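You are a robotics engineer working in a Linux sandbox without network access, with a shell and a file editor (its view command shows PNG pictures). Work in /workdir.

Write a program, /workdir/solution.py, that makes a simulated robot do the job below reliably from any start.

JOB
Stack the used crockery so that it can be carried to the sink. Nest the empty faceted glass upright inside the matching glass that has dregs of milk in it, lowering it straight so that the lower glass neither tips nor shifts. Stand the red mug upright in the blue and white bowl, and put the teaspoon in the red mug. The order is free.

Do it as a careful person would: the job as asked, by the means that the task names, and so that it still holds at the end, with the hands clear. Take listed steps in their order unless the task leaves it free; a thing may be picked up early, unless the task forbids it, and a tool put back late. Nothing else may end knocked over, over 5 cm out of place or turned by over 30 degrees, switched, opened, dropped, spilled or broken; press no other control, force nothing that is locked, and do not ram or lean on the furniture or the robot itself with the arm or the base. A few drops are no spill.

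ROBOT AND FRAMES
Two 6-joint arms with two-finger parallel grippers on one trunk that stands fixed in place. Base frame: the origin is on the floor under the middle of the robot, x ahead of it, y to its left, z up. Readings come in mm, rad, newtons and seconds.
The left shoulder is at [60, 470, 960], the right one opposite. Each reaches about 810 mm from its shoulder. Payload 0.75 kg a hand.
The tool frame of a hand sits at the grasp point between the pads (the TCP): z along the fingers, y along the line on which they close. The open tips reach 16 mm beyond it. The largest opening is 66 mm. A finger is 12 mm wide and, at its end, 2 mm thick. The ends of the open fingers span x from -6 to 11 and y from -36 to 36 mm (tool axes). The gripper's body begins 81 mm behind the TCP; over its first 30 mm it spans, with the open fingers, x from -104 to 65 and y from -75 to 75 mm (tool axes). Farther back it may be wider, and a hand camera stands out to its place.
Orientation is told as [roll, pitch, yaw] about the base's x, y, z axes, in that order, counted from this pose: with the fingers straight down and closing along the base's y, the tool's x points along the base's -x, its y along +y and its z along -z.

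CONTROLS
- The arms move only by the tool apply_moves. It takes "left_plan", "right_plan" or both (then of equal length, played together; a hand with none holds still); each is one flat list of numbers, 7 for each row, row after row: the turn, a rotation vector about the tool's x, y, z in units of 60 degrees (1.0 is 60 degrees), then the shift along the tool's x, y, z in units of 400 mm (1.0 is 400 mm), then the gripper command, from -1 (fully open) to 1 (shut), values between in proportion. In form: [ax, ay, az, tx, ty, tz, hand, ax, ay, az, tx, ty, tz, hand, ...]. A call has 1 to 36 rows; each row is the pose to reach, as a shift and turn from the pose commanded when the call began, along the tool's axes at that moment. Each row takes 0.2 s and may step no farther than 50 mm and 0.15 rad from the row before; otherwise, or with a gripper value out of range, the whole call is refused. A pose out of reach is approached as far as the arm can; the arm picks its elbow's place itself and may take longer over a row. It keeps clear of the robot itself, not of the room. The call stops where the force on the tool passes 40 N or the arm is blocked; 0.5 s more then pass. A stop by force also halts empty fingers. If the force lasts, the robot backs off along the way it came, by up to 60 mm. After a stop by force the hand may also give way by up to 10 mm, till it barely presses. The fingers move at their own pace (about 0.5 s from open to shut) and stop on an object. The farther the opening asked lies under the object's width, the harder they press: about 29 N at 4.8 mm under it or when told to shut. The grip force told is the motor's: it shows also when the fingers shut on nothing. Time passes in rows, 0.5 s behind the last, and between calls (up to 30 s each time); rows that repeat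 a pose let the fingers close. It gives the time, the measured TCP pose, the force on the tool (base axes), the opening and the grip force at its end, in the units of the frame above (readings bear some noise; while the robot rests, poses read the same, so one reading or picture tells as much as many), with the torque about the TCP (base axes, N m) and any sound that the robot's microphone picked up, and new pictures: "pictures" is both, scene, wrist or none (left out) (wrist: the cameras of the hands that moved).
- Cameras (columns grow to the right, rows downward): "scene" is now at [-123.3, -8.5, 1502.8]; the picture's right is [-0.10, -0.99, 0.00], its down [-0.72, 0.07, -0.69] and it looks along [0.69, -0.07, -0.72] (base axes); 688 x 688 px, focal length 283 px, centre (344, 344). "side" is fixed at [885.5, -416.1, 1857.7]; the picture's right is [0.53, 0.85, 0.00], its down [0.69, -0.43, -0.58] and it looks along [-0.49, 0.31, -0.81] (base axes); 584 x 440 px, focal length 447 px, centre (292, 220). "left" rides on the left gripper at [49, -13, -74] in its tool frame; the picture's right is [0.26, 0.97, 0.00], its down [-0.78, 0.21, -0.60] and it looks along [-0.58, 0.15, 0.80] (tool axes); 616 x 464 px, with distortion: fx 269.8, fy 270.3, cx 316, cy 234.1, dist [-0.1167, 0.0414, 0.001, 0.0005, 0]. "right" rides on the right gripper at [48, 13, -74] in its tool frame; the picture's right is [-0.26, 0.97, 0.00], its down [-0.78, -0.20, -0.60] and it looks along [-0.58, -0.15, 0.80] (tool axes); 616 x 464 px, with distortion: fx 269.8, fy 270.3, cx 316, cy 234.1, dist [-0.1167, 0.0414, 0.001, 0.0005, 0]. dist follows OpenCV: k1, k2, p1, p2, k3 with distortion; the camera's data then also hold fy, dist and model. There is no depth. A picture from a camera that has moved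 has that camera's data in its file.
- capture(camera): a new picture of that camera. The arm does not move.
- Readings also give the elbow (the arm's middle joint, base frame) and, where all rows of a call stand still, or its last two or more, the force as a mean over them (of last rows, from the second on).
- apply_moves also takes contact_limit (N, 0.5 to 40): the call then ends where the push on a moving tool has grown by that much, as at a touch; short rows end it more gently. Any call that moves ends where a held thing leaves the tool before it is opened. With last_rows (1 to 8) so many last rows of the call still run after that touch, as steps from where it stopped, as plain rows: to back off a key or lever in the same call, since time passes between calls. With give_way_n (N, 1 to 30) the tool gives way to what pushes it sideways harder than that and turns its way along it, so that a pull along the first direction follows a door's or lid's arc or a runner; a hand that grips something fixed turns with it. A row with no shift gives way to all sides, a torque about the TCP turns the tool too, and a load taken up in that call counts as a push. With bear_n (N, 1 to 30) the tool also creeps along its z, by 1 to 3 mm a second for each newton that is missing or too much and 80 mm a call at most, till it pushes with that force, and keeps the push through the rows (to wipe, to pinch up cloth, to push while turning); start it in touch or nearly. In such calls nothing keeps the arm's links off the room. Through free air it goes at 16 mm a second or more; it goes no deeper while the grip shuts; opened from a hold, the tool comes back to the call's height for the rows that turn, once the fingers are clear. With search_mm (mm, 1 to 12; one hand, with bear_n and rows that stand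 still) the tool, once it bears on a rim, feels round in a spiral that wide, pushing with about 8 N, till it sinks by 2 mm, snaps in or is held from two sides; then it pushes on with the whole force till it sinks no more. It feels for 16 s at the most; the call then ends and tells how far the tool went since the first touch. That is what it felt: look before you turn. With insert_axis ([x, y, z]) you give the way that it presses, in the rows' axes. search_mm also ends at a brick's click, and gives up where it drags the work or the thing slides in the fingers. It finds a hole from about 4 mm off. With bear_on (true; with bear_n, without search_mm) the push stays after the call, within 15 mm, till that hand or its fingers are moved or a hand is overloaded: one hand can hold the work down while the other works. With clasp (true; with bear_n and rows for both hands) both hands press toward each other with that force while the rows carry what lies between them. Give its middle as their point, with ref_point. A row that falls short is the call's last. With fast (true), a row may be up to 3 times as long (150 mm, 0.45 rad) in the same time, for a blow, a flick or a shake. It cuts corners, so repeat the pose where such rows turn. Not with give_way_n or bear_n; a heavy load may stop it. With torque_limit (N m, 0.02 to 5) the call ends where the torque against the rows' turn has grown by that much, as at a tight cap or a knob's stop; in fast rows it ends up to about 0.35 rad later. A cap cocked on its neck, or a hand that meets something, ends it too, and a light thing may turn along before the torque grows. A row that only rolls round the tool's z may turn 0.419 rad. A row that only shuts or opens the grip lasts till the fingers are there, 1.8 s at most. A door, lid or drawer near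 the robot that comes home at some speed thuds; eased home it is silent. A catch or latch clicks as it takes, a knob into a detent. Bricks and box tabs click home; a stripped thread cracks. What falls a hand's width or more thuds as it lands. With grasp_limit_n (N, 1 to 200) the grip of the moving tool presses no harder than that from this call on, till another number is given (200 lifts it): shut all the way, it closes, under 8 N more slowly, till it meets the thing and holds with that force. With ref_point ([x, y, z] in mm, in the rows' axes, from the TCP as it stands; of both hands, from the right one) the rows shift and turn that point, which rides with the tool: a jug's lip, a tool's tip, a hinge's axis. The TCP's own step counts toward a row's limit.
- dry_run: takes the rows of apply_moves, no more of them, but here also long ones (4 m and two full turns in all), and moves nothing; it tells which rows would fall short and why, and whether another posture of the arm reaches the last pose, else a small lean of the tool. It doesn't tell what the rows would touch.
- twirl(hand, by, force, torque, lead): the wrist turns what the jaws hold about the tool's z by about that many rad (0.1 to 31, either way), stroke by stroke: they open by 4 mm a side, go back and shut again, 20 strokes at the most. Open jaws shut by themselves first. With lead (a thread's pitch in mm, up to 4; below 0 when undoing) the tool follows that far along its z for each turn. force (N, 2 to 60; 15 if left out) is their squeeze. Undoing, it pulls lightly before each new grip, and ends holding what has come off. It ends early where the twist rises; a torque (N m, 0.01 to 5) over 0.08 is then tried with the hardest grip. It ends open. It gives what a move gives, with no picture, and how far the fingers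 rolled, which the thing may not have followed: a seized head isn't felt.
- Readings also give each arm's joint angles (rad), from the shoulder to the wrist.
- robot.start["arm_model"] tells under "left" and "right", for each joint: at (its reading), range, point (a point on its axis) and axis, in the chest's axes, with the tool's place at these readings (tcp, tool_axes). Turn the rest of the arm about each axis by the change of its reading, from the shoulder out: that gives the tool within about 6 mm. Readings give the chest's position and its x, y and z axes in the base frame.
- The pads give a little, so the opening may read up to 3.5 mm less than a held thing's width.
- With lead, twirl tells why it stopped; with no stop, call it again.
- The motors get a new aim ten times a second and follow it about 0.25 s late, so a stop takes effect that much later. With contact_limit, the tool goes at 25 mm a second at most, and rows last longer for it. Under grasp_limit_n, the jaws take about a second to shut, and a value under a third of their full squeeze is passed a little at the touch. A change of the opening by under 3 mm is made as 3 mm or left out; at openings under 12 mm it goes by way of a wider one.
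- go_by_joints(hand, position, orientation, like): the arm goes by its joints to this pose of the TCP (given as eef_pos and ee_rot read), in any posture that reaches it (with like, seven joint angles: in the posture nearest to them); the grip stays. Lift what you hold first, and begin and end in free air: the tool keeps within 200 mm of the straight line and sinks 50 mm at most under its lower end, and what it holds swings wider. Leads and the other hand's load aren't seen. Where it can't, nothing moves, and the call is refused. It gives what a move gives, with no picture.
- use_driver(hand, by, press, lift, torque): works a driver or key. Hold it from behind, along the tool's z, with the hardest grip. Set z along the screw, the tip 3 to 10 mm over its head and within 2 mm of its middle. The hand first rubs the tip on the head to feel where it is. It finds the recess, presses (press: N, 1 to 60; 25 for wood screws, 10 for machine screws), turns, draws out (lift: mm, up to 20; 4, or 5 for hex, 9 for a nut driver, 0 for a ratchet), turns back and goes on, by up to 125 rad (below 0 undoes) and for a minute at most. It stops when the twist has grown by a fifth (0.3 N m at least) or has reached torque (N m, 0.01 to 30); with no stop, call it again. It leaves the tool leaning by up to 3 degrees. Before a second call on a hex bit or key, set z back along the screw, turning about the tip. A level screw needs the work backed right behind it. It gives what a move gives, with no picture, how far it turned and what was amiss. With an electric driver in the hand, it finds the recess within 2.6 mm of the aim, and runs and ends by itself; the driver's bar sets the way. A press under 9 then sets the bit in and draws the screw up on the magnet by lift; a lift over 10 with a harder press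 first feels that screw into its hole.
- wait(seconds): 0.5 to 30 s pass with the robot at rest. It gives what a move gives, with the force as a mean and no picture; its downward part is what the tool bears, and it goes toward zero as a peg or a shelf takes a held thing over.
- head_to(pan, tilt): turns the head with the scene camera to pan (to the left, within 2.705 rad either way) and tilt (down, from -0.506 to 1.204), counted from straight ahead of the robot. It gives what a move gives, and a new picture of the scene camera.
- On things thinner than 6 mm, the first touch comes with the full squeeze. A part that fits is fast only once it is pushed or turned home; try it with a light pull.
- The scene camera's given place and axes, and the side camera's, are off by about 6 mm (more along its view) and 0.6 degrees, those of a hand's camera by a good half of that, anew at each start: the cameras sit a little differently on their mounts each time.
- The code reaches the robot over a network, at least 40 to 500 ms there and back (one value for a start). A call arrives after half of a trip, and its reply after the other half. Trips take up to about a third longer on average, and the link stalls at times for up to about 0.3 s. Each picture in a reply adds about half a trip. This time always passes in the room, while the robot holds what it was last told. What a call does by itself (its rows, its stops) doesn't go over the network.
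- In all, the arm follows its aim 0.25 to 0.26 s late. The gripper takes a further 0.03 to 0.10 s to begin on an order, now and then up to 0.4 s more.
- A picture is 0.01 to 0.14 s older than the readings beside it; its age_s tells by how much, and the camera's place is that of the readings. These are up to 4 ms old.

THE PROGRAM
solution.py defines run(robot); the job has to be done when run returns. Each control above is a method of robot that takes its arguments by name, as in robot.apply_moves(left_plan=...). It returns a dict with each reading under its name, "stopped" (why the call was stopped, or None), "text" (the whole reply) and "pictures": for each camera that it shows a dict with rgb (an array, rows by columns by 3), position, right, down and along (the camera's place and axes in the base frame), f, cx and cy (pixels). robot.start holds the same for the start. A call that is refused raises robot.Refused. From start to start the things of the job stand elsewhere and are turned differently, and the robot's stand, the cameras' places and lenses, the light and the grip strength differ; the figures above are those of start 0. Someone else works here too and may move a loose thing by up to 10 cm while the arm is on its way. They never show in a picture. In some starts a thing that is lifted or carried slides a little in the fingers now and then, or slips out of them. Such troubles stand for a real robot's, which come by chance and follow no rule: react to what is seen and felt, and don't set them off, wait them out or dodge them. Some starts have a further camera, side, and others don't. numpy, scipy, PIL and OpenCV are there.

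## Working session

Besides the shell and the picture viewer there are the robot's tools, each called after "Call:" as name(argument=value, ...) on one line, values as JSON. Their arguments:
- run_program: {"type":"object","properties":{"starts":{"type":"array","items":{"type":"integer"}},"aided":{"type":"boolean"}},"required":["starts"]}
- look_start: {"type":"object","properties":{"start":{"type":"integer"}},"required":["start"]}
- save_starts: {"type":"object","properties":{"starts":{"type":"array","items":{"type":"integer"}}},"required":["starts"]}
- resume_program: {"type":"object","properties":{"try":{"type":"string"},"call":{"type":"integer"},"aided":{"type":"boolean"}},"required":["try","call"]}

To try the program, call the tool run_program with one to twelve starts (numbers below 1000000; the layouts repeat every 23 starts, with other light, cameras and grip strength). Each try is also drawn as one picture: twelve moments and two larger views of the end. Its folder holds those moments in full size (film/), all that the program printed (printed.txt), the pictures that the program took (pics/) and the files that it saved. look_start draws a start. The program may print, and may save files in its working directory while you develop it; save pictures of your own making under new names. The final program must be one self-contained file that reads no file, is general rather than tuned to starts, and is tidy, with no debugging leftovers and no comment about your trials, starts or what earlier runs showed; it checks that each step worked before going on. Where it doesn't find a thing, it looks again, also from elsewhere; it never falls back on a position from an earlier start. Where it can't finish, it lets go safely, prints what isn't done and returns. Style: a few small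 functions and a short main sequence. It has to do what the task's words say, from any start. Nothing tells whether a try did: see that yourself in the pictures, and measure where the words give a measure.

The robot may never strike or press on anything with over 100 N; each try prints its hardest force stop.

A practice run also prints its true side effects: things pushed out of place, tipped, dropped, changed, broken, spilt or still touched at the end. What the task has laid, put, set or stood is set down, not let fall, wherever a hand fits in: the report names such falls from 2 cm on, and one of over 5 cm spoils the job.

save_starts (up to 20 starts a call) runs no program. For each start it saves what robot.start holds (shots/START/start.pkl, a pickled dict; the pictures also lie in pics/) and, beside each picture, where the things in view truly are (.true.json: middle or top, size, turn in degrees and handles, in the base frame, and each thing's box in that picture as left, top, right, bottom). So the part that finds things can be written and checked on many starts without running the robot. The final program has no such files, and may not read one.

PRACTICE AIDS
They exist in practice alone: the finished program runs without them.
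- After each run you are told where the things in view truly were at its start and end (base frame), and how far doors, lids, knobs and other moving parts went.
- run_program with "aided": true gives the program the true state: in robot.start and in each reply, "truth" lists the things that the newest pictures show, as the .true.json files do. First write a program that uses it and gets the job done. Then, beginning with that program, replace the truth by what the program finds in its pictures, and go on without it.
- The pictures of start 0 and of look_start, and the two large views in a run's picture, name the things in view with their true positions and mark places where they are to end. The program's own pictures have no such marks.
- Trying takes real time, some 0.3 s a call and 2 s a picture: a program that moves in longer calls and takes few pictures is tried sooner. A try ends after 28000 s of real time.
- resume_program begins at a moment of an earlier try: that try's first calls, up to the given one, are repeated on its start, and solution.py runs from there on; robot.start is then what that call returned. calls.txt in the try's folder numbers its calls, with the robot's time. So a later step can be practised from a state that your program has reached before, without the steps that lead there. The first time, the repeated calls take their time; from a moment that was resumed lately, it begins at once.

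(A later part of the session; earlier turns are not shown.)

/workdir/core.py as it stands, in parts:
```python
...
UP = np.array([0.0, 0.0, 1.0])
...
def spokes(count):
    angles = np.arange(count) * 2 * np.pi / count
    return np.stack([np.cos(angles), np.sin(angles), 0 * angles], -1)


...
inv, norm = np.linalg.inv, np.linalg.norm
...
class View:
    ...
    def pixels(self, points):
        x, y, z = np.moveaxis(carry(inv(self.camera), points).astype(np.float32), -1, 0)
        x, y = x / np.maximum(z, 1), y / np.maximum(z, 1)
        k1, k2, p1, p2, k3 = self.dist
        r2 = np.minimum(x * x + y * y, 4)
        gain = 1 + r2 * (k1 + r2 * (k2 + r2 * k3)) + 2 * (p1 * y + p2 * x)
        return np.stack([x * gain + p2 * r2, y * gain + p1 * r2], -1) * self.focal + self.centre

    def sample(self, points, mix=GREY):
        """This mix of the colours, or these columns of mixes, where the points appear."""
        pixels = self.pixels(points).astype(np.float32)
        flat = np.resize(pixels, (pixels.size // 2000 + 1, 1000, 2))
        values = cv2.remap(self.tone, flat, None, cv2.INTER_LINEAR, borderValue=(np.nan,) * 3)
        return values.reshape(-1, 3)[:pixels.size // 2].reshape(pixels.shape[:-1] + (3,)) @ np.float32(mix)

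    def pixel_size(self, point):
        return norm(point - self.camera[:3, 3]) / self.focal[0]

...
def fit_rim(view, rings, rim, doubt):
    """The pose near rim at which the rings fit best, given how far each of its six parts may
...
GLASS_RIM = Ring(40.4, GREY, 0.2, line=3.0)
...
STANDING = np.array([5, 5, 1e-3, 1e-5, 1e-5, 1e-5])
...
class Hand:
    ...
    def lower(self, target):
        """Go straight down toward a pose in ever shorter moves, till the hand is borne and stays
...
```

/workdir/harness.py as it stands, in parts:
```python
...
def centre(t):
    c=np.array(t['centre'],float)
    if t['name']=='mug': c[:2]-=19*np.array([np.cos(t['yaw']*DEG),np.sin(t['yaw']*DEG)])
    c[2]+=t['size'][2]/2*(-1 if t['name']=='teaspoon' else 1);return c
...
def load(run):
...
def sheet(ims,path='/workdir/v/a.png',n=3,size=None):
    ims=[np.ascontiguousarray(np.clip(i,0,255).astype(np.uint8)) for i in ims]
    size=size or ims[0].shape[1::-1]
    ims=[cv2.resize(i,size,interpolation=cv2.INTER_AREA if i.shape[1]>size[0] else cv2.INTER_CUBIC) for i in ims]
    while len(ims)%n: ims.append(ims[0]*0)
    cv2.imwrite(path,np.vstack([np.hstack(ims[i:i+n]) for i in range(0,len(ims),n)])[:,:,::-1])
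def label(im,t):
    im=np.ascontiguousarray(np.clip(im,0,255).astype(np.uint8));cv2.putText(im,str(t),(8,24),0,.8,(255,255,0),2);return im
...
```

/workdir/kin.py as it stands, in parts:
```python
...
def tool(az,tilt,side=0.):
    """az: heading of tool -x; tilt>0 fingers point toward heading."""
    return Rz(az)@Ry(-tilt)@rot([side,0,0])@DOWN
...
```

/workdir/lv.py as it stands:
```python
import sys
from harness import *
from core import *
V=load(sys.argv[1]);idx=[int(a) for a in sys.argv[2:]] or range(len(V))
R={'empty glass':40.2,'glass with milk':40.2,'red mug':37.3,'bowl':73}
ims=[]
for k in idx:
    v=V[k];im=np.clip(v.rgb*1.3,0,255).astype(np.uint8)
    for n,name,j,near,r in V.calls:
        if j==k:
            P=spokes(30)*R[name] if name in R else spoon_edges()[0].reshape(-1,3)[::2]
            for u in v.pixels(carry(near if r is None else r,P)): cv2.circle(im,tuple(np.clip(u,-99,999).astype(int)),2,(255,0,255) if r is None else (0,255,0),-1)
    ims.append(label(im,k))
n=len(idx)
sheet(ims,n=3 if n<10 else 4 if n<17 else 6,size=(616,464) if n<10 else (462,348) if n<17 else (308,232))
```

```bash
cd /workdir && sed -n 27,44p runs/010_start1/printed.txt | cut -c1-260; sed -n 66,76p runs/010_start1/calls.txt; grep -h HELD runs/011_start{0,17,20,22}/printed.txt runs/010_start*/printed.txt | grep -v teaspoon | sed -E 's/.*(c[0-9]+) HELD (.*): a=([0-9.]+).*hold (\[[^]]*\]) chg (\[[^]]*\]).*true yaw .* tilt/\1 \2 \3 \4 \5/' | head -80
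```

```text
PLAN t99 empty glass right tilt 10 [0.9 0.4 1.1 0.1 1.5 2.2]  [-0.3  0.1  0.8  0.5 -1.3 -0.2] [-0.3  0.1 -4. ] 30
 v16 c53 empty glass: a=0.78 [ 387.6  -42.4 1010. ] yaw 0 tilt 0.0 d [ 0.6  1.  -0. ] | err [ 2.6 -0.4 -0. ] true yaw 0.0 tilt 0
 v17 c55 empty glass: a=0.82 [ 389.3  -43.8 1010. ] yaw 0 tilt 0.0 d [ 1.7 -1.4 -0. ] | err [ 4.3 -1.8 -0. ] true yaw 0.0 tilt 0
   settle c59 off [ 0.3  0.2  0.7 -0.1  0.1 -0.1]
   lower c67 left 3.4 gap 28.1 1031:-1.4,0.3,-0.9/7 1026:-1.3,0.4,-0.4/6 1023:-1.1,-1.0,-0.3/6 1020:0.4,-0.2,-2.5/-3 1017:1.2,-1.4,-0.7/-2 1014:0.9,-0.2,1.2/5 1011:1.0,-1.2,-2.7/4 1009:0.4,-0.6,3.4/-7
 v18 c71 HELD empty glass: a=0.80 [ 390.   -43.8 1025.3] yaw 0 tilt 1.5 hold [ 3.9 40.5  4.3] chg [-0.5  0.3  0.8  0.9  1.3 -0.3] | err [ 4.  -1.8  1.3] true yaw 0.0 tilt 0
 v19 c72 HELD empty glass: a=0.88 [ 390.2  -43.7 1025.1] yaw 1 tilt 1.5 hold [ 3.9 40.8  4.5] chg [-0.   0.3  0.2  0.1 -0.  -0.2] | err [ 4.2 -1.7  1.1] true yaw 0.0 tilt 0
   STOP 73 stopped in row 7 (right hand): the held thing left the tool; the commanded pose is now the measured one
Trouble: the empty glass is not between the fingers.
  let go 0.0 None
 v20 c79 glass with milk: a=0.86 [ 463.9 -301.6 1010. ] yaw 0 tilt 0.0 d [ 0.4  0.6 -0. ] | err [-0.1 -1.6  0. ] true yaw -175.0 tilt 0
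 v21 c81 glass with milk: a=0.74 [ 463.6 -299.9 1010. ] yaw 0 tilt 0.0 d [-0.3  1.6  0. ] | err [-0.4  0.1  0. ] true yaw -175.0 tilt 0
  located glass with milk [ 463.6 -299.9 1010. ] yaw 0 tilt 0.0 | err [-0.4  0.1  0. ] true yaw -175.0 tilt 0
 v22 c83 empty glass: a=0.88 [ 336.6  -60.9 1010. ] yaw -0 tilt 0.0 d [0.8 0.9 0. ] | err [ 1.6 -1.9  0. ] true yaw -2.0 tilt 0
 v23 c85 empty glass: a=0.82 [ 336.3  -60.  1010. ] yaw -0 tilt 0.0 d [-0.2  0.9  0. ] | err [ 1.3 -1.   0. ] true yaw -2.0 tilt 0
  located empty glass [ 336.3  -60.  1010. ] yaw -0 tilt 0.0 | err [ 1.3 -1.   0. ] true yaw -2.0 tilt 0
PLAN t159 empty glass right tilt 10 [1.  0.3 1.4 0.1 1.4 2.3]  [-0.4 -0.   0.5  0.7 -1.  -0.1] [-0.1  0.2 -1.2] 48
 v24 c87 empty glass: a=0.74 [ 336.8  -59.7 1010. ] yaw -0 tilt 0.0 d [ 0.4  0.3 -0. ] | err [ 1.8 -0.7 -0. ] true yaw -2.0 tilt 0
66 122.0 s apply_moves
67 123.3 s apply_moves
68 124.5 s apply_moves
69 126.0 s apply_moves
70 128.3 s apply_moves
71 128.4 s capture
72 128.7 s capture
73 131.5 s apply_moves
74 133.3 s apply_moves
75 135.6 s apply_moves
76 136.9 s apply_moves
c59 empty glass 0.94 [ 3.8 41.3 -3.6] [-1.4  0.9 -3.2 -1.   1.4  0.4] 2
c62 empty glass 0.96 [ 3.7 41.8 -4.1] [-0.   0.5 -0.5  0.4  0.1 -0.1] 1
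c64 empty glass 0.91 [ 3.7 41.6 -3.5] [-0.  -0.2  0.6 -0.3 -0.1  0. ] 2
c163 red mug 1.00 [  7.3 -36.    0.7] [-1.1  2.1 -2.5  0.9 -2.2  0.2] 2
c166 red mug 1.00 [  6.8 -35.7   0.3] [-0.5  0.2 -0.4  0.3  0.7  0.1] 6
c168 red mug 0.98 [  7.  -34.8  -0.6] [ 0.2  0.9 -0.9  0.4  0.4  0.4] 5
c170 red mug 1.00 [  6.2 -35.4  -0. ] [-0.9 -0.6  0.6  0.3  1.3  0.2] 5
c172 red mug 1.00 [  6.4 -34.5  -1. ] [ 0.3  0.9 -1.  -0.1  0.2  0.4] 4
c44 empty glass 0.92 [ 5.6 40.1 -2.7] [-1.2 -0.3 -2.8 -0.2  1.  -1.9] 0
c47 empty glass 1.00 [ 5.4 39.7 -4.3] [-0.2 -0.4 -1.6  0.2  0.5 -0. ] 0
c49 empty glass 1.00 [ 5.4 39.9 -3.8] [ 0.1  0.2  0.6 -0.2 -0.3 -0.1] 1
c99 red mug 1.00 [  6.2 -37.   -1.5] [-0.2  1.1 -2.7  1.1 -0.5  0.2] 2
c102 red mug 1.00 [  6.3 -37.3  -1.3] [ 0.1 -0.3  0.2 -1.  -0.2 -0.4] 3
c104 red mug 1.00 [  6.4 -37.4  -1.4] [ 0.1 -0.2 -0.1 -0.4 -0.1 -0.2] 3
c189 red mug 1.00 [  6.  -36.4   2.5] [ 1.1  1.7  1.6  1.2 -1.3  0.8] 2
c192 red mug 1.00 [  6.  -37.1   3.1] [ 0.1 -0.7  0.6 -0.5 -0.2 -0.2] 2
c194 red mug 1.00 [  6.  -37.2   3.3] [-0.1 -0.1  0.2 -0.1 -0.2 -0. ] 2
c53 empty glass 0.98 [ 3.6 42.1  4.8] [-1.7  1.7  5.8  1.4 -0.3  0.8] 1
c56 empty glass 0.98 [ 3.5 41.9  4. ] [-0.1 -0.2 -0.7  0.4  0.2  0.2] 1
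c58 empty glass 0.98 [ 3.3 42.   4.1] [-0.3  0.1  0.1  0.   0.   0.3] 1
c108 red mug 0.98 [  5.  -37.4   1.8] [ 0.2  0.7  0.3 -0.1 -0.1  0. ] 3
c111 red mug 1.00 [  5.1 -37.6   1.9] [ 0.1 -0.3  0.1 -0.5 -0.3 -0.3] 2
c113 red mug 0.98 [  4.9 -37.7   2.2] [-0.1 -0.1  0.3 -0.1  0.5  0.1] 2
c165 red mug 1.00 [  4.7 -37.2   2.4] [-0.   0.9  0.2  0.2 -0.2  0.2] 2
c168 red mug 1.00 [  4.8 -37.5   2.6] [ 0.1 -0.3  0.2 -0.7  0.2 -0.1] 2
c170 red mug 1.00 [  4.6 -37.4   2.4] [-0.2  0.1 -0.2 -0.3  0.8 -0.3] 2
c44 empty glass 0.77 [ 3.7 39.8  0.2] [ 0.2 -0.6  0.5  0.3 -0.3 -0.2] 1
c47 empty glass 0.63 [ 3.8 39.9 -1.1] [ 0.1  0.1 -1.3  0.4  0.3  0. ] 1
c49 empty glass 0.80 [ 3.8 40.1 -0.4] [-0.   0.2  0.6  0.1 -0.2 -0. ] 1
c101 red mug 1.00 [ 6.3 36.8  1.7] [-2.8 -1.3 -0.6  1.6 -2.4 -0.8] 2
c104 red mug 1.00 [ 6.2 37.   1.6] [-0.1  0.2 -0.1  0.1  0.   0.2] 4
c106 red mug 1.00 [ 6.2 36.6  1.3] [-0.1 -0.5 -0.2 -0.4  0.4 -0.4] 4
c152 red mug 1.00 [ 6.1 37.1  1.8] [-3.6 -1.   0.2  0.9 -1.2 -0.2] 2
c155 red mug 1.00 [ 5.9 37.   1.4] [-0.2 -0.  -0.4  0.2  0.6  0.3] 4
c157 red mug 1.00 [ 5.8 36.9  1.3] [-0.2 -0.2 -0.1 -0.2  0.5 -0. ] 3
c203 red mug 1.00 [ 7.5 37.4  1.8] [-2.2 -0.7  0.1 -0.4 -2.2  0.2] 1
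c206 red mug 1.00 [ 7.  37.4  2.7] [-0.5  0.1  0.9  0.1  0.7 -0.3] 5
c208 red mug 1.00 [ 6.7 37.   2.2] [-0.2 -0.4 -0.5 -0.2  0.4 -0.2] 4
c210 red mug 1.00 [ 6.2 36.9  2.2] [-0.5 -0.1 -0.  -0.1  0.5 -0.1] 4
c212 red mug 1.00 [ 6.4 36.7  2.1] [ 0.2 -0.2 -0.  -0.1  0.1 -0.1] 4
c258 red mug 1.00 [ 6.9 37.1  2.5] [-2.3 -1.   0.3 -0.  -2.6 -0.2] 2
c261 red mug 1.00 [ 6.5 37.2  2.7] [-0.4  0.1  0.2  0.3  0.6  0.3] 4
c263 red mug 1.00 [ 6.3 36.9  2.6] [-0.1 -0.3 -0.1 -0.3  0.4 -0.2] 4
c265 red mug 1.00 [ 5.8 36.9  2.5] [-0.5  0.1 -0.2 -0.   0.7 -0.2] 4
c267 red mug 1.00 [ 5.8 36.5  1.9] [-0.  -0.4 -0.6 -0.   0.6 -0. ] 4
c316 red mug 1.00 [ 6.4 37.3  2.5] [-3.2 -0.8  0.7  0.6 -1.7  0.1] 2
c319 red mug 1.00 [ 6.2 37.3  2.3] [-0.2 -0.  -0.2  0.3  0.3  0.2] 3
c321 red mug 1.00 [ 6.1 36.9  2.1] [-0.1 -0.4 -0.2 -0.2  0.2 -0.2] 3
c71 empty glass 0.80 [ 3.9 40.5  4.3] [-0.5  0.3  0.8  0.9  1.3 -0.3] 0
c72 empty glass 0.88 [ 3.9 40.8  4.5] [-0.   0.3  0.2  0.1 -0.  -0.2] 0
c104 empty glass 0.88 [ 4.1 40.5 -1.4] [-1.   0.3 -1.2  0.7  1.6 -1.2] 0
c105 empty glass 0.90 [ 4.  40.8 -1.2] [-0.1  0.3  0.2  0.3  0.  -1.1] 0
c108 empty glass 0.94 [ 4.5 40.8  0.2] [ 0.5 -0.   1.4  0.5  0.6 -0.7] 0
c110 empty glass 0.90 [ 4.4 41.   0.5] [-0.2  0.2  0.3 -0.1 -0.1  0.5] 1
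c182 red mug 0.97 [  3.9 -36.9  -0.8] [ 0.4  0.4  0.4 -0.6 -0.5  2.2] 2
c183 red mug 0.97 [  3.8 -36.9  -0.6] [-0.  -0.1  0.2 -0.1 -0.3 -0.2] 2
c186 red mug 1.00 [  4.  -37.   -0.5] [ 0.1 -0.   0.  -0.3  0.6 -0. ] 2
c188 red mug 1.00 [  3.9 -36.9  -0.7] [-0.1  0.1 -0.2 -0.1  0.4 -0. ] 1
c45 empty glass 0.90 [ 5.7 37.5 -2.2] [ 2.2 -2.7 -1.8 -0.7 -0.3 -0.1] 1
c46 empty glass 0.88 [ 5.7 37.2 -2.4] [-0.1 -0.3 -0.2 -0.1  0.1  0. ] 1
c49 empty glass 0.93 [ 5.2 37.2 -3.1] [-0.4 -0.1 -0.7  0.3  0.4  0.7] 1
c51 empty glass 0.92 [ 5.7 37.9 -2.2] [ 0.5  0.7  0.9  0.3 -0.7  0.6] 1
c101 empty glass 0.85 [ 5.6 37.4 -1.2] [ 2.1 -2.8 -1.1 -0.7  0.1 -0.7] 1
c102 empty glass 0.88 [ 5.7 37.2 -1.2] [ 0.1 -0.1  0.  -0.1  0.   0.7] 1
c105 empty glass 0.95 [ 5.1 37.4  1.2] [-0.6  0.2  2.4  0.8  1.5  0.2] 2
c107 empty glass 0.93 [ 5.  37.6  1.7] [-0.1  0.2  0.5 -0.1 -0.4  0.2] 1
c156 empty glass 0.86 [ 4.3 37.7  0.3] [ 0.8 -2.5  1.7 -0.  -0.2 -0.7] 1
c157 empty glass 0.86 [ 4.3 37.6  0.2] [ 0.1 -0.1 -0.1  0.  -0.   0.1] 1
c160 empty glass 0.91 [ 4.2 37.6 -0.1] [-0.1  0.  -0.3  0.3  0.3 -0. ] 1
c162 empty glass 0.96 [ 4.2 37.8 -0. ] [-0.1  0.1  0.  -0.1 -0.2 -0.3] 1
c223 empty glass 0.91 [ 2.7 37.4 -2.5] [-0.8 -2.8 -3.1 -0.3 -1.6  2.2] 2
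c224 empty glass 0.89 [ 2.8 37.4 -2.3] [ 0.1 -0.   0.2 -0.  -0.1  0.6] 2
c227 empty glass 0.84 [ 2.7 37.6 -1.7] [-0.1  0.2  0.5  0.3  0.   0.1] 2
c229 empty glass 0.96 [ 2.6 37.3 -1.8] [-0.1 -0.2 -0.1 -0.2  0.   0. ] 1
c299 red mug 1.00 [  5.5 -36.2   6.9] [ 1.7  1.1 -0.2 -0.1 -2.  -0.1] 2
c300 red mug 1.00 [  5.5 -36.1   6.7] [-0.   0.1 -0.2 -0.1  0.1 -0. ] 2
c303 red mug 1.00 [  5.8 -36.4   7. ] [ 0.3 -0.3  0.3 -0.7 -0.4 -0.1] 2
c305 red mug 1.00 [  5.8 -36.6   6.9] [ 0.  -0.1 -0.1 -0.4  0.1 -0.1] 2
```

```bash
cd /workdir
sed -n '12,17p;84,90p;125,141p' runs/011_start20/printed.txt | cut -c1-190; sed -n 12,18p runs/011_start0/printed.txt | cut -c1-190;  sed -n 166,176p runs/011_start22/printed.txt | cut -c1-190
```

```text
 v8 c22 empty glass: a=0.92 [ 362.4 -198.3 1010. ] yaw 0 tilt 0.0 d [ 0.7 -0.5 -0. ] | err [11.4 -1.3 -0. ] true yaw -139.0 tilt 0
 v9 c24 empty glass: a=0.62 [ 362.4 -196.8 1010. ] yaw 0 tilt 0.0 d [-0.1  1.5  0. ] | err [11.4  0.2 -0. ] true yaw -139.0 tilt 0
  located empty glass [ 362.4 -196.8 1010. ] yaw 0 tilt 0.0 | err [11.4  0.2 -0. ] true yaw -139.0 tilt 0
PLAN t62 empty glass right tilt 10 [ 0.7 -0.   1.8  0.1  1.4  2. ]  [-1.8 -0.3 -0.6  3.4 -2.2 -1.8] [-1.   0.6  4.4] 14
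 v10 c26 empty glass: a=0.35 None  | err [11.4  0.2 -0. ] true yaw -139.0 tilt 0
Trouble: the empty glass is no longer where it was.
 v42 c193 teaspoon: a=0.85 [344.2   6.9 920. ] yaw 108 tilt 0.0 d [-0.9 -2.7  0. ] | err [ 0.2 -1.1  0. ] true yaw 107.0 tilt 0
 v43 c195 teaspoon: a=0.89 [344.2   6.5 920. ] yaw 108 tilt 0.0 d [ 0.1 -0.4  0. ] | err [ 0.2 -1.5  0. ] true yaw 107.0 tilt 0
  located teaspoon [344.2   6.5 920. ] yaw 108 tilt 0.0 | err [ 0.2 -1.5  0. ] true yaw 107.0 tilt 0
PLAN t415 teaspoon left tilt -10 [-1.   0.8  0.8 -0.1  1.4  0.2]  [-0.4  0.2 -0.5  0.7  0.5 -0.3] [-0.5  0.   1. ] 53
 v44 c197 teaspoon: a=0.50 None  | err [ 0.2 -1.5  0. ] true yaw 107.0 tilt 0
Trouble: the teaspoon is no longer where it was.
  let go 66.0 None
 v61 c259 HELD teaspoon: a=0.94 [343.1   7.6 931.7] yaw 107 tilt 0.3 hold [-44.3   0.   11.2] chg [0. 0. 0. 0. 0. 0.] | err [-0.9 -0.4 -0.3] true yaw 107.0 tilt 2
 v62 c263 HELD teaspoon: a=0.94 [ 396.2  286.9 1114.6] yaw -136 tilt 65.8 hold [-44.3   0.   11.2] chg [0. 0. 0. 0. 0. 0.] | err [5.2 2.9 5.6] true yaw -137.0 tilt 65
 v62 c263 red mug: a=0.57 None  | err [-2.2 -1.1  0.2] true yaw 32.0 tilt 5
 v63 c265 HELD teaspoon: a=0.57 [ 395.8  288.6 1117. ] yaw -136 tilt 65.9 hold [-44.3   0.   11.2] chg [0. 0. 0. 0. 0. 0.] | err [5.8 3.6 5. ] true yaw -137.0 tilt 66
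 v63 c265 red mug: a=0.57 None  | err [-1.7 -0.6  0.2] true yaw 32.0 tilt 5
overview red mug [array([366., 288.]), array([ 484., -204.]), array([ 559., -231.])]
 v64 c268 HELD teaspoon: a=0.57 [ 376.1  300.7 1105.9] yaw -136 tilt 65.9 hold [-44.3   0.   11.2] chg [0. 0. 0. 0. 0. 0.] | err [5.1 3.7 4.9] true yaw -137.0 tilt 66
 v64 c268 red mug: a=0.07 None  | err [-20.8  11.3 -12.5] true yaw 32.0 tilt 5
 v65 c270 HELD teaspoon: a=0.07 [ 397.   283.9 1105.9] yaw -135 tilt 65.8 hold [-44.3   0.   11.2] chg [0. 0. 0. 0. 0. 0.] | err [5.  2.9 4.9] true yaw -136.0 tilt 65
 v65 c270 red mug: a=0.50 None  | err [ -0.8  -3.2 -12.5] true yaw 32.0 tilt 5
 v66 c273 HELD teaspoon: a=0.50 [ 118.9   64.4 1106.6] yaw 3 tilt 74.2 hold [-44.3   0.   11.2] chg [0. 0. 0. 0. 0. 0.] | err [-7.1  0.4  5.6] true yaw 1.0 tilt 74
 v66 c273 red mug: a=0.00 None  | err [  97.5 -481.4  -12.5] true yaw 32.0 tilt 5
Trouble: the red mug is no longer to be seen.
   lower c281 left 3.3 gap 8.3 off [-0.1 -0.1] 14:14.6/6 .. 11:10.7/5 8:8.2/6 5:5.3/6 2:3.3/11 -0:3.3/12
  let go 8.3 [375.8  49.8 920.2] yaw -0 tilt 0.2
 v67 c288 red mug: a=0.23 None  | err [ 158.  -518.4  -12.5] true yaw 32.0 tilt 5
 v67 c288 red mug: a=0.22 None  | err [ 201.5 -497.4  -12.5] true yaw 32.0 tilt 5
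 v8 c22 empty glass: a=0.87 [ 529.4 -132.2 1010. ] yaw -0 tilt 0.0 d [0.5 0.5 0. ] | err [ 2.4 -0.2  0. ] true yaw 124.0 tilt 0
 v9 c24 empty glass: a=0.89 [ 530.2 -131.1 1010. ] yaw -0 tilt 0.0 d [ 0.7  1.1 -0. ] | err [ 3.2  0.9 -0. ] true yaw 124.0 tilt 0
  located empty glass [ 530.2 -131.1 1010. ] yaw -0 tilt 0.0 | err [ 3.2  0.9 -0. ] true yaw 124.0 tilt 0
PLAN t60 empty glass right tilt 10 [0.6 0.6 0.8 0.1 1.6 2.5]  [-0.6  0.6 -0.8  1.4 -0.6  1.5] [-0.8  0.1 -0.1] 14
 v10 c26 empty glass: a=0.70 [ 530.1 -130.5 1010. ] yaw -0 tilt 0.0 d [-0.1  0.6 -0. ] | err [ 3.1  1.5 -0. ] true yaw 124.0 tilt 0
 v11 c28 empty glass: a=0.28 None  | err [64.1 10.5 -0. ] true yaw 125.0 tilt 0
Trouble: the empty glass is no longer where it was.
 v80 c403 HELD teaspoon: a=0.88 [363.8 -49.  935.7] yaw 179 tilt 0.3 hold [-43.    0.    4.2] chg [ 0.  0.  0.  0. -0.  0.] | err [-5.2  2.  -0.3] true yaw 178.0 tilt 1
 v81 c407 HELD teaspoon: a=0.88 [ 460.2 -196.2 1118.1] yaw 179 tilt 65.5 hold [-43.    0.    4.2] chg [ 0.  0.  0.  0. -0.  0.] | err [3.2 2.8 4.1] true yaw 178.0 tilt 66
 v81 c407 red mug: a=0.50 None  | err [-1.7  3.8  0.5] true yaw 81.0 tilt 0
overview red mug [array([ 428., -203.]), array([ 410., -123.])]
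 v82 c410 HELD teaspoon: a=0.50 [ 443.1 -197.5 1121.3] yaw -165 tilt 66.1 hold [-43.    0.    4.2] chg [ 0.  0.  0.  0. -0.  0.] | err [3.1 4.5 4.3] true yaw -166.0 tilt 66
 v82 c410 red mug: a=0.03 None  | err [-18.3  -3.3   0.5] true yaw 81.0 tilt 0
 v83 c412 HELD teaspoon: a=0.03 [ 455.9 -194.6 1124.4] yaw -165 tilt 66.2 hold [-43.    0.    4.2] chg [ 0.  0.  0.  0. -0.  0.] | err [2.9 4.4 3.4] true yaw -166.0 tilt 66
 v83 c412 red mug: a=0.53 None  | err [-4.3  3.2  0.5] true yaw 81.0 tilt 0
 v84 c414 HELD teaspoon: a=0.53 [ 423.9 -119.2 1124. ] yaw -165 tilt 66.2 hold [-43.    0.    4.2] chg [ 0.  0.  0.  0. -0.  0.] | err [1.9 3.8 4. ] true yaw -166.0 tilt 66
 v84 c414 red mug: a=0.03 None  | err [-36.1  76.8   0.5] true yaw 81.0 tilt 0
Trouble: the red mug is no longer to be seen.
```

```bash
cd /workdir && python lv.py 011_start20 9 10 41 44 62 63 65 66 74; grep -n "v11 \|v10 \|v12 \|v13 " runs/011_start0/printed.txt | cut -c1-150;  python - <<'EOF'
from harness import *
V=load('011_start0')
for k in (9,10,11,12,13,14): print(k,V[k].tool[:3,3],[t['centre'] for t in V[k].truth if t['name']=='faceted glass'])
EOF
```

```text
16: v10 c26 empty glass: a=0.70 [ 530.1 -130.5 1010. ] yaw -0 tilt 0.0 d [-0.1  0.6 -0. ] | err [ 3.1  1.5 -0. ] true yaw 124.0 tilt 0
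17: v11 c28 empty glass: a=0.28 None  | err [64.1 10.5 -0. ] true yaw 125.0 tilt 0
20: v12 c34 glass with milk: a=0.88 [ 544.4 -401.8 1010. ] yaw 0 tilt 0.0 d [0. 0. 0.] | err [3.4 0.2 0. ] true yaw -56.0 tilt 0
21: v13 c36 glass with milk: a=0.84 [ 544.  -400.6 1010. ] yaw 0 tilt 0.0 d [-0.4  1.2 -0. ] | err [ 3.   1.4 -0. ] true yaw -56.0 tilt 0
23:  IS_IN v13 empty glass False 0.46 [ 530.1 -130.5 1010. ] yaw -0 tilt 0.0 False
9 [ 491.8 -156.3 1133.2] [[527.0, -132.0, 965.0], [541.0, -402.0, 965.0]]
10 [ 461.  -147.2 1105.3] [[527.0, -132.0, 965.0], [541.0, -402.0, 965.0]]
11 [ 482.7 -129.8 1059.1] [[466.0, -141.0, 965.0], [541.0, -402.0, 965.0]]
12 [ 491.5 -412.2 1202.4] [[466.0, -141.0, 965.0], [541.0, -402.0, 965.0]]
13 [ 522.2 -404.9 1137. ] [[466.0, -141.0, 965.0], [541.0, -402.0, 965.0]]
14 [ 458.4 -181.6 1199.8] [[466.0, -141.0, 965.0], [541.0, -402.0, 965.0]]
```

View /workdir/v/a.png

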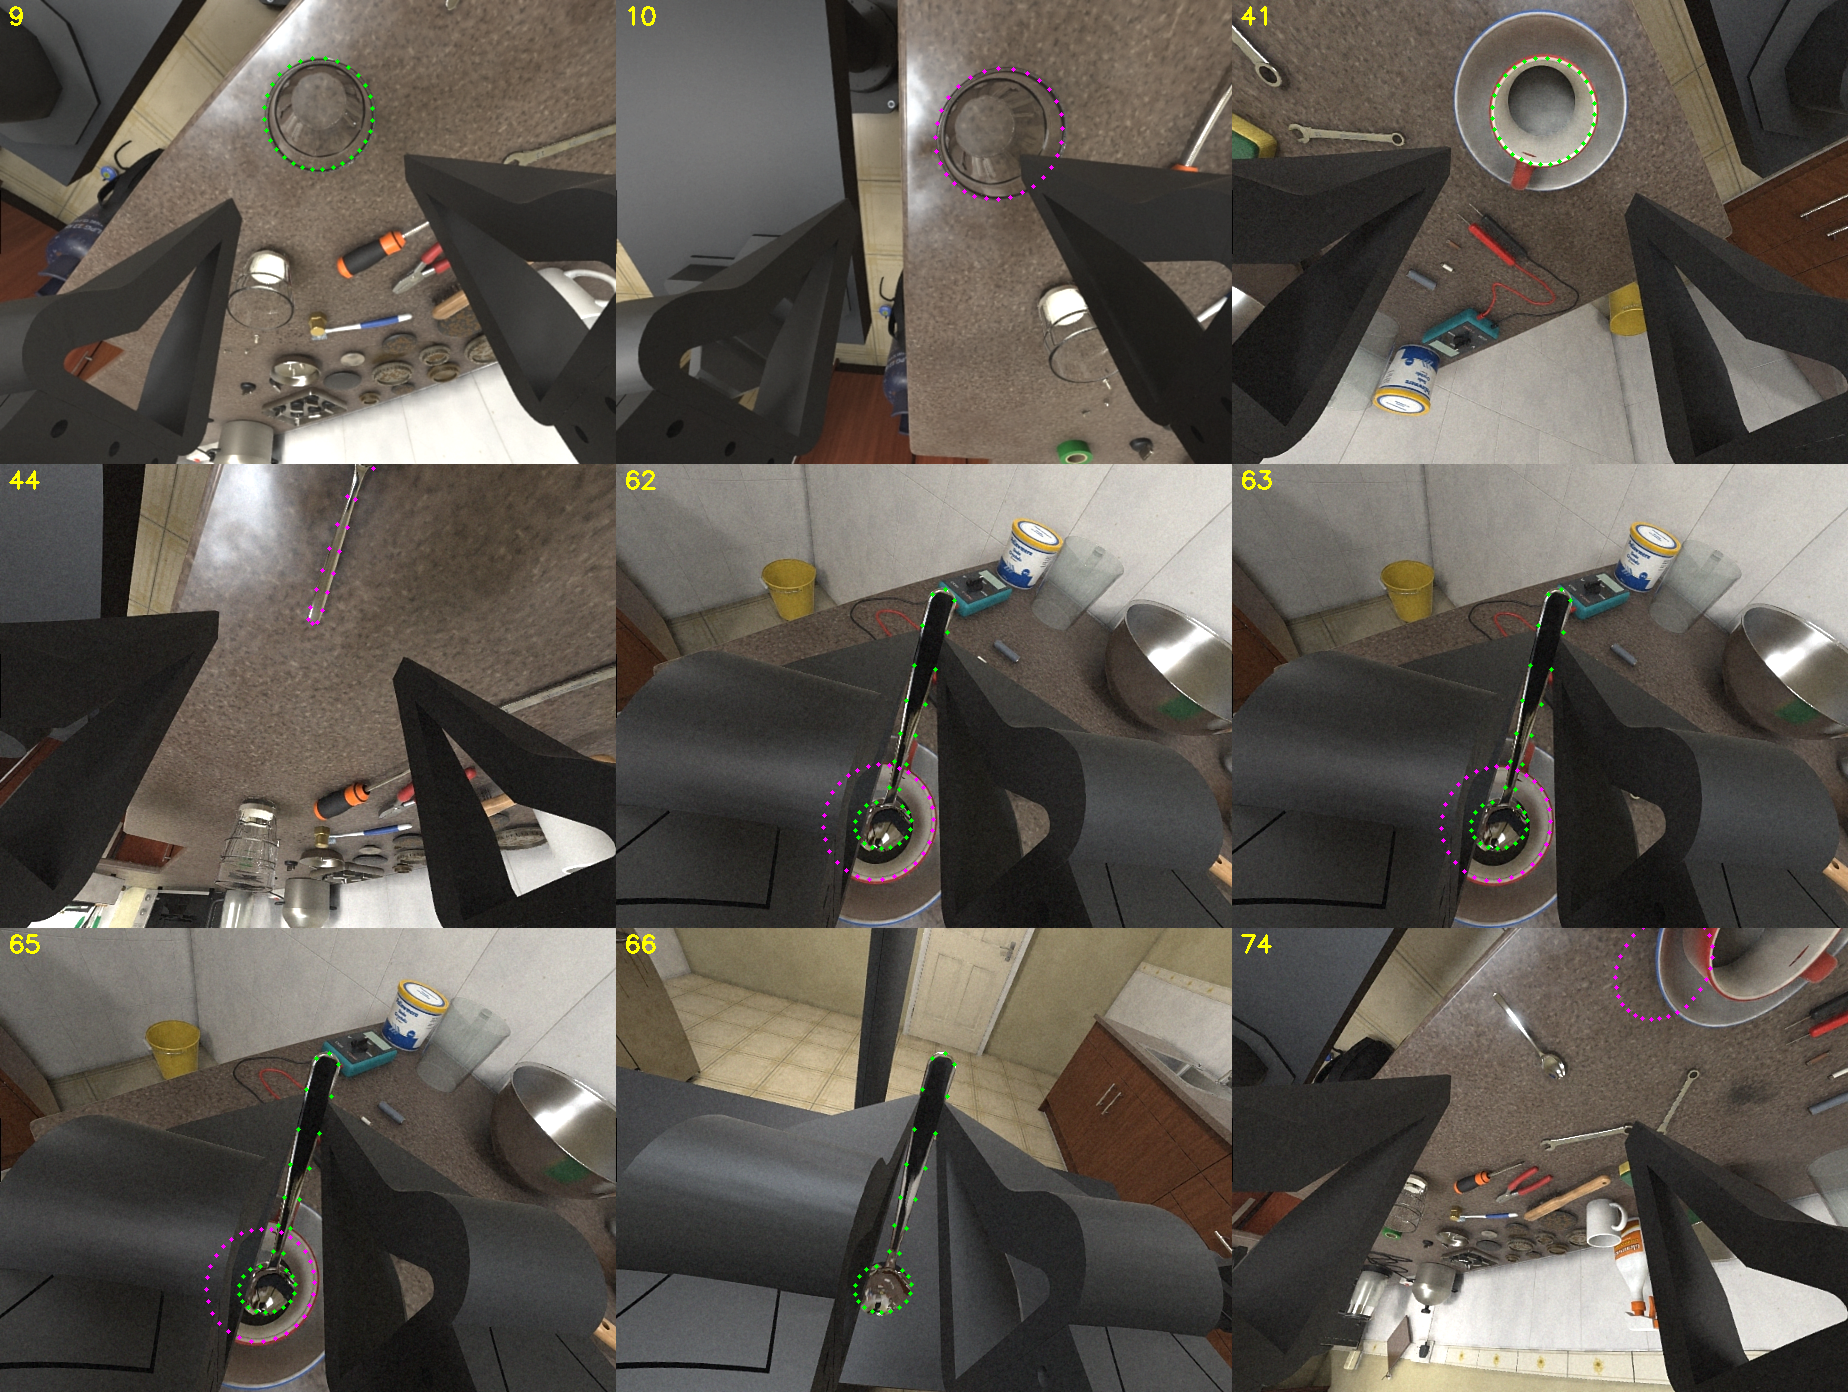

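```bash
cd /workdir && cat > t29.py <<'EOF'
from harness import *
from core import *
acc={};crops=[]
R=np.arange(22,46,0.5);D=np.arange(-4,94,1.0)
for run in ('010_start1','010_start4','011_start0','011_start17','011_start20','011_start22'):
    V=load(run)
    for n,name,k,near,r in V.calls:
        if n=='measure' and name in('empty glass','glass with milk') and V.raw[k]['gap']>20:
            v=V[k];T=near if r is None else r
            if min([norm(centre(t)-T[:3,3]) for t in v.truth if t['name']=='faceted glass']+[99])>16 or T[2,3]>1012: continue
            u=v.pixels(T[:3,3]-UP*20).astype(int);rad=int(56/v.pixel_size(T[:3,3]))
            im=np.pad(v.rgb,((300,300),(300,300),(0,0)))[u[1]+300-rad:u[1]+300+rad,u[0]+300-rad:u[0]+300+rad]
            a=fit_rim(v,[GLASS_RIM],T,STANDING)[1]
            crops.append((a,label(cv2.resize(im,(300,300),interpolation=cv2.INTER_CUBIC)*1.3,f'{run[-2:]}:{k} {a:.2f}')))
            if r is None: continue
            sp=spokes(60);w=max(2,1.4*v.pixel_size(T[:3,3]))
            def S(off): return v.sample(T[:3,3]+sp[None,None]*(R[None,:,None,None]+off)-UP*D[:,None,None,None])
            i,o,on=S(-w),S(w),S(0)
            for key,c in(('dark',np.minimum(i,o)-on),('light',on-np.maximum(i,o))):
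                acc.setdefault((name,key),[]).append(np.nanmean(np.clip(c/0.15,0,1),-1))
crops.sort(key=lambda c:c[0]);sheet([c for _,c in crops[:12]+crops[-6:]],n=6)
ims=[]
for key,a in acc.items():
    m=np.nanmean(a,0);print(key,len(a),[(R[j],D[i],round(float(m[i,j]),2),round(float(np.nanpercentile(np.array(a)[:,i,j],10)),2)) for i,j in zip(*np.where((m>=cv2.dilate(m,np.ones((9,7))))&(m>0.22)))])
    ims.append(label(np.dstack([cv2.resize(m*350,(384,784),interpolation=cv2.INTER_NEAREST)]*3),key[0][:5]+key[1]))
sheet(ims,'/workdir/v/b.png',n=4)
EOF
python t29.py
```

```text
('glass with milk', 'dark') 29 [(np.float64(40.5), np.float64(0.0), 0.57, 0.41), (np.float64(36.0), np.float64(21.0), 0.49, 0.23), (np.float64(30.0), np.float64(62.0), 0.25, 0.18)]
('glass with milk', 'light') 29 [(np.float64(38.0), np.float64(20.0), 0.32, 0.15)]
('empty glass', 'dark') 47 [(np.float64(40.0), np.float64(0.0), 0.62, 0.49), (np.float64(36.0), np.float64(22.0), 0.59, 0.26)]
('empty glass', 'light') 47 [(np.float64(38.5), np.float64(22.0), 0.3, 0.13)]
```

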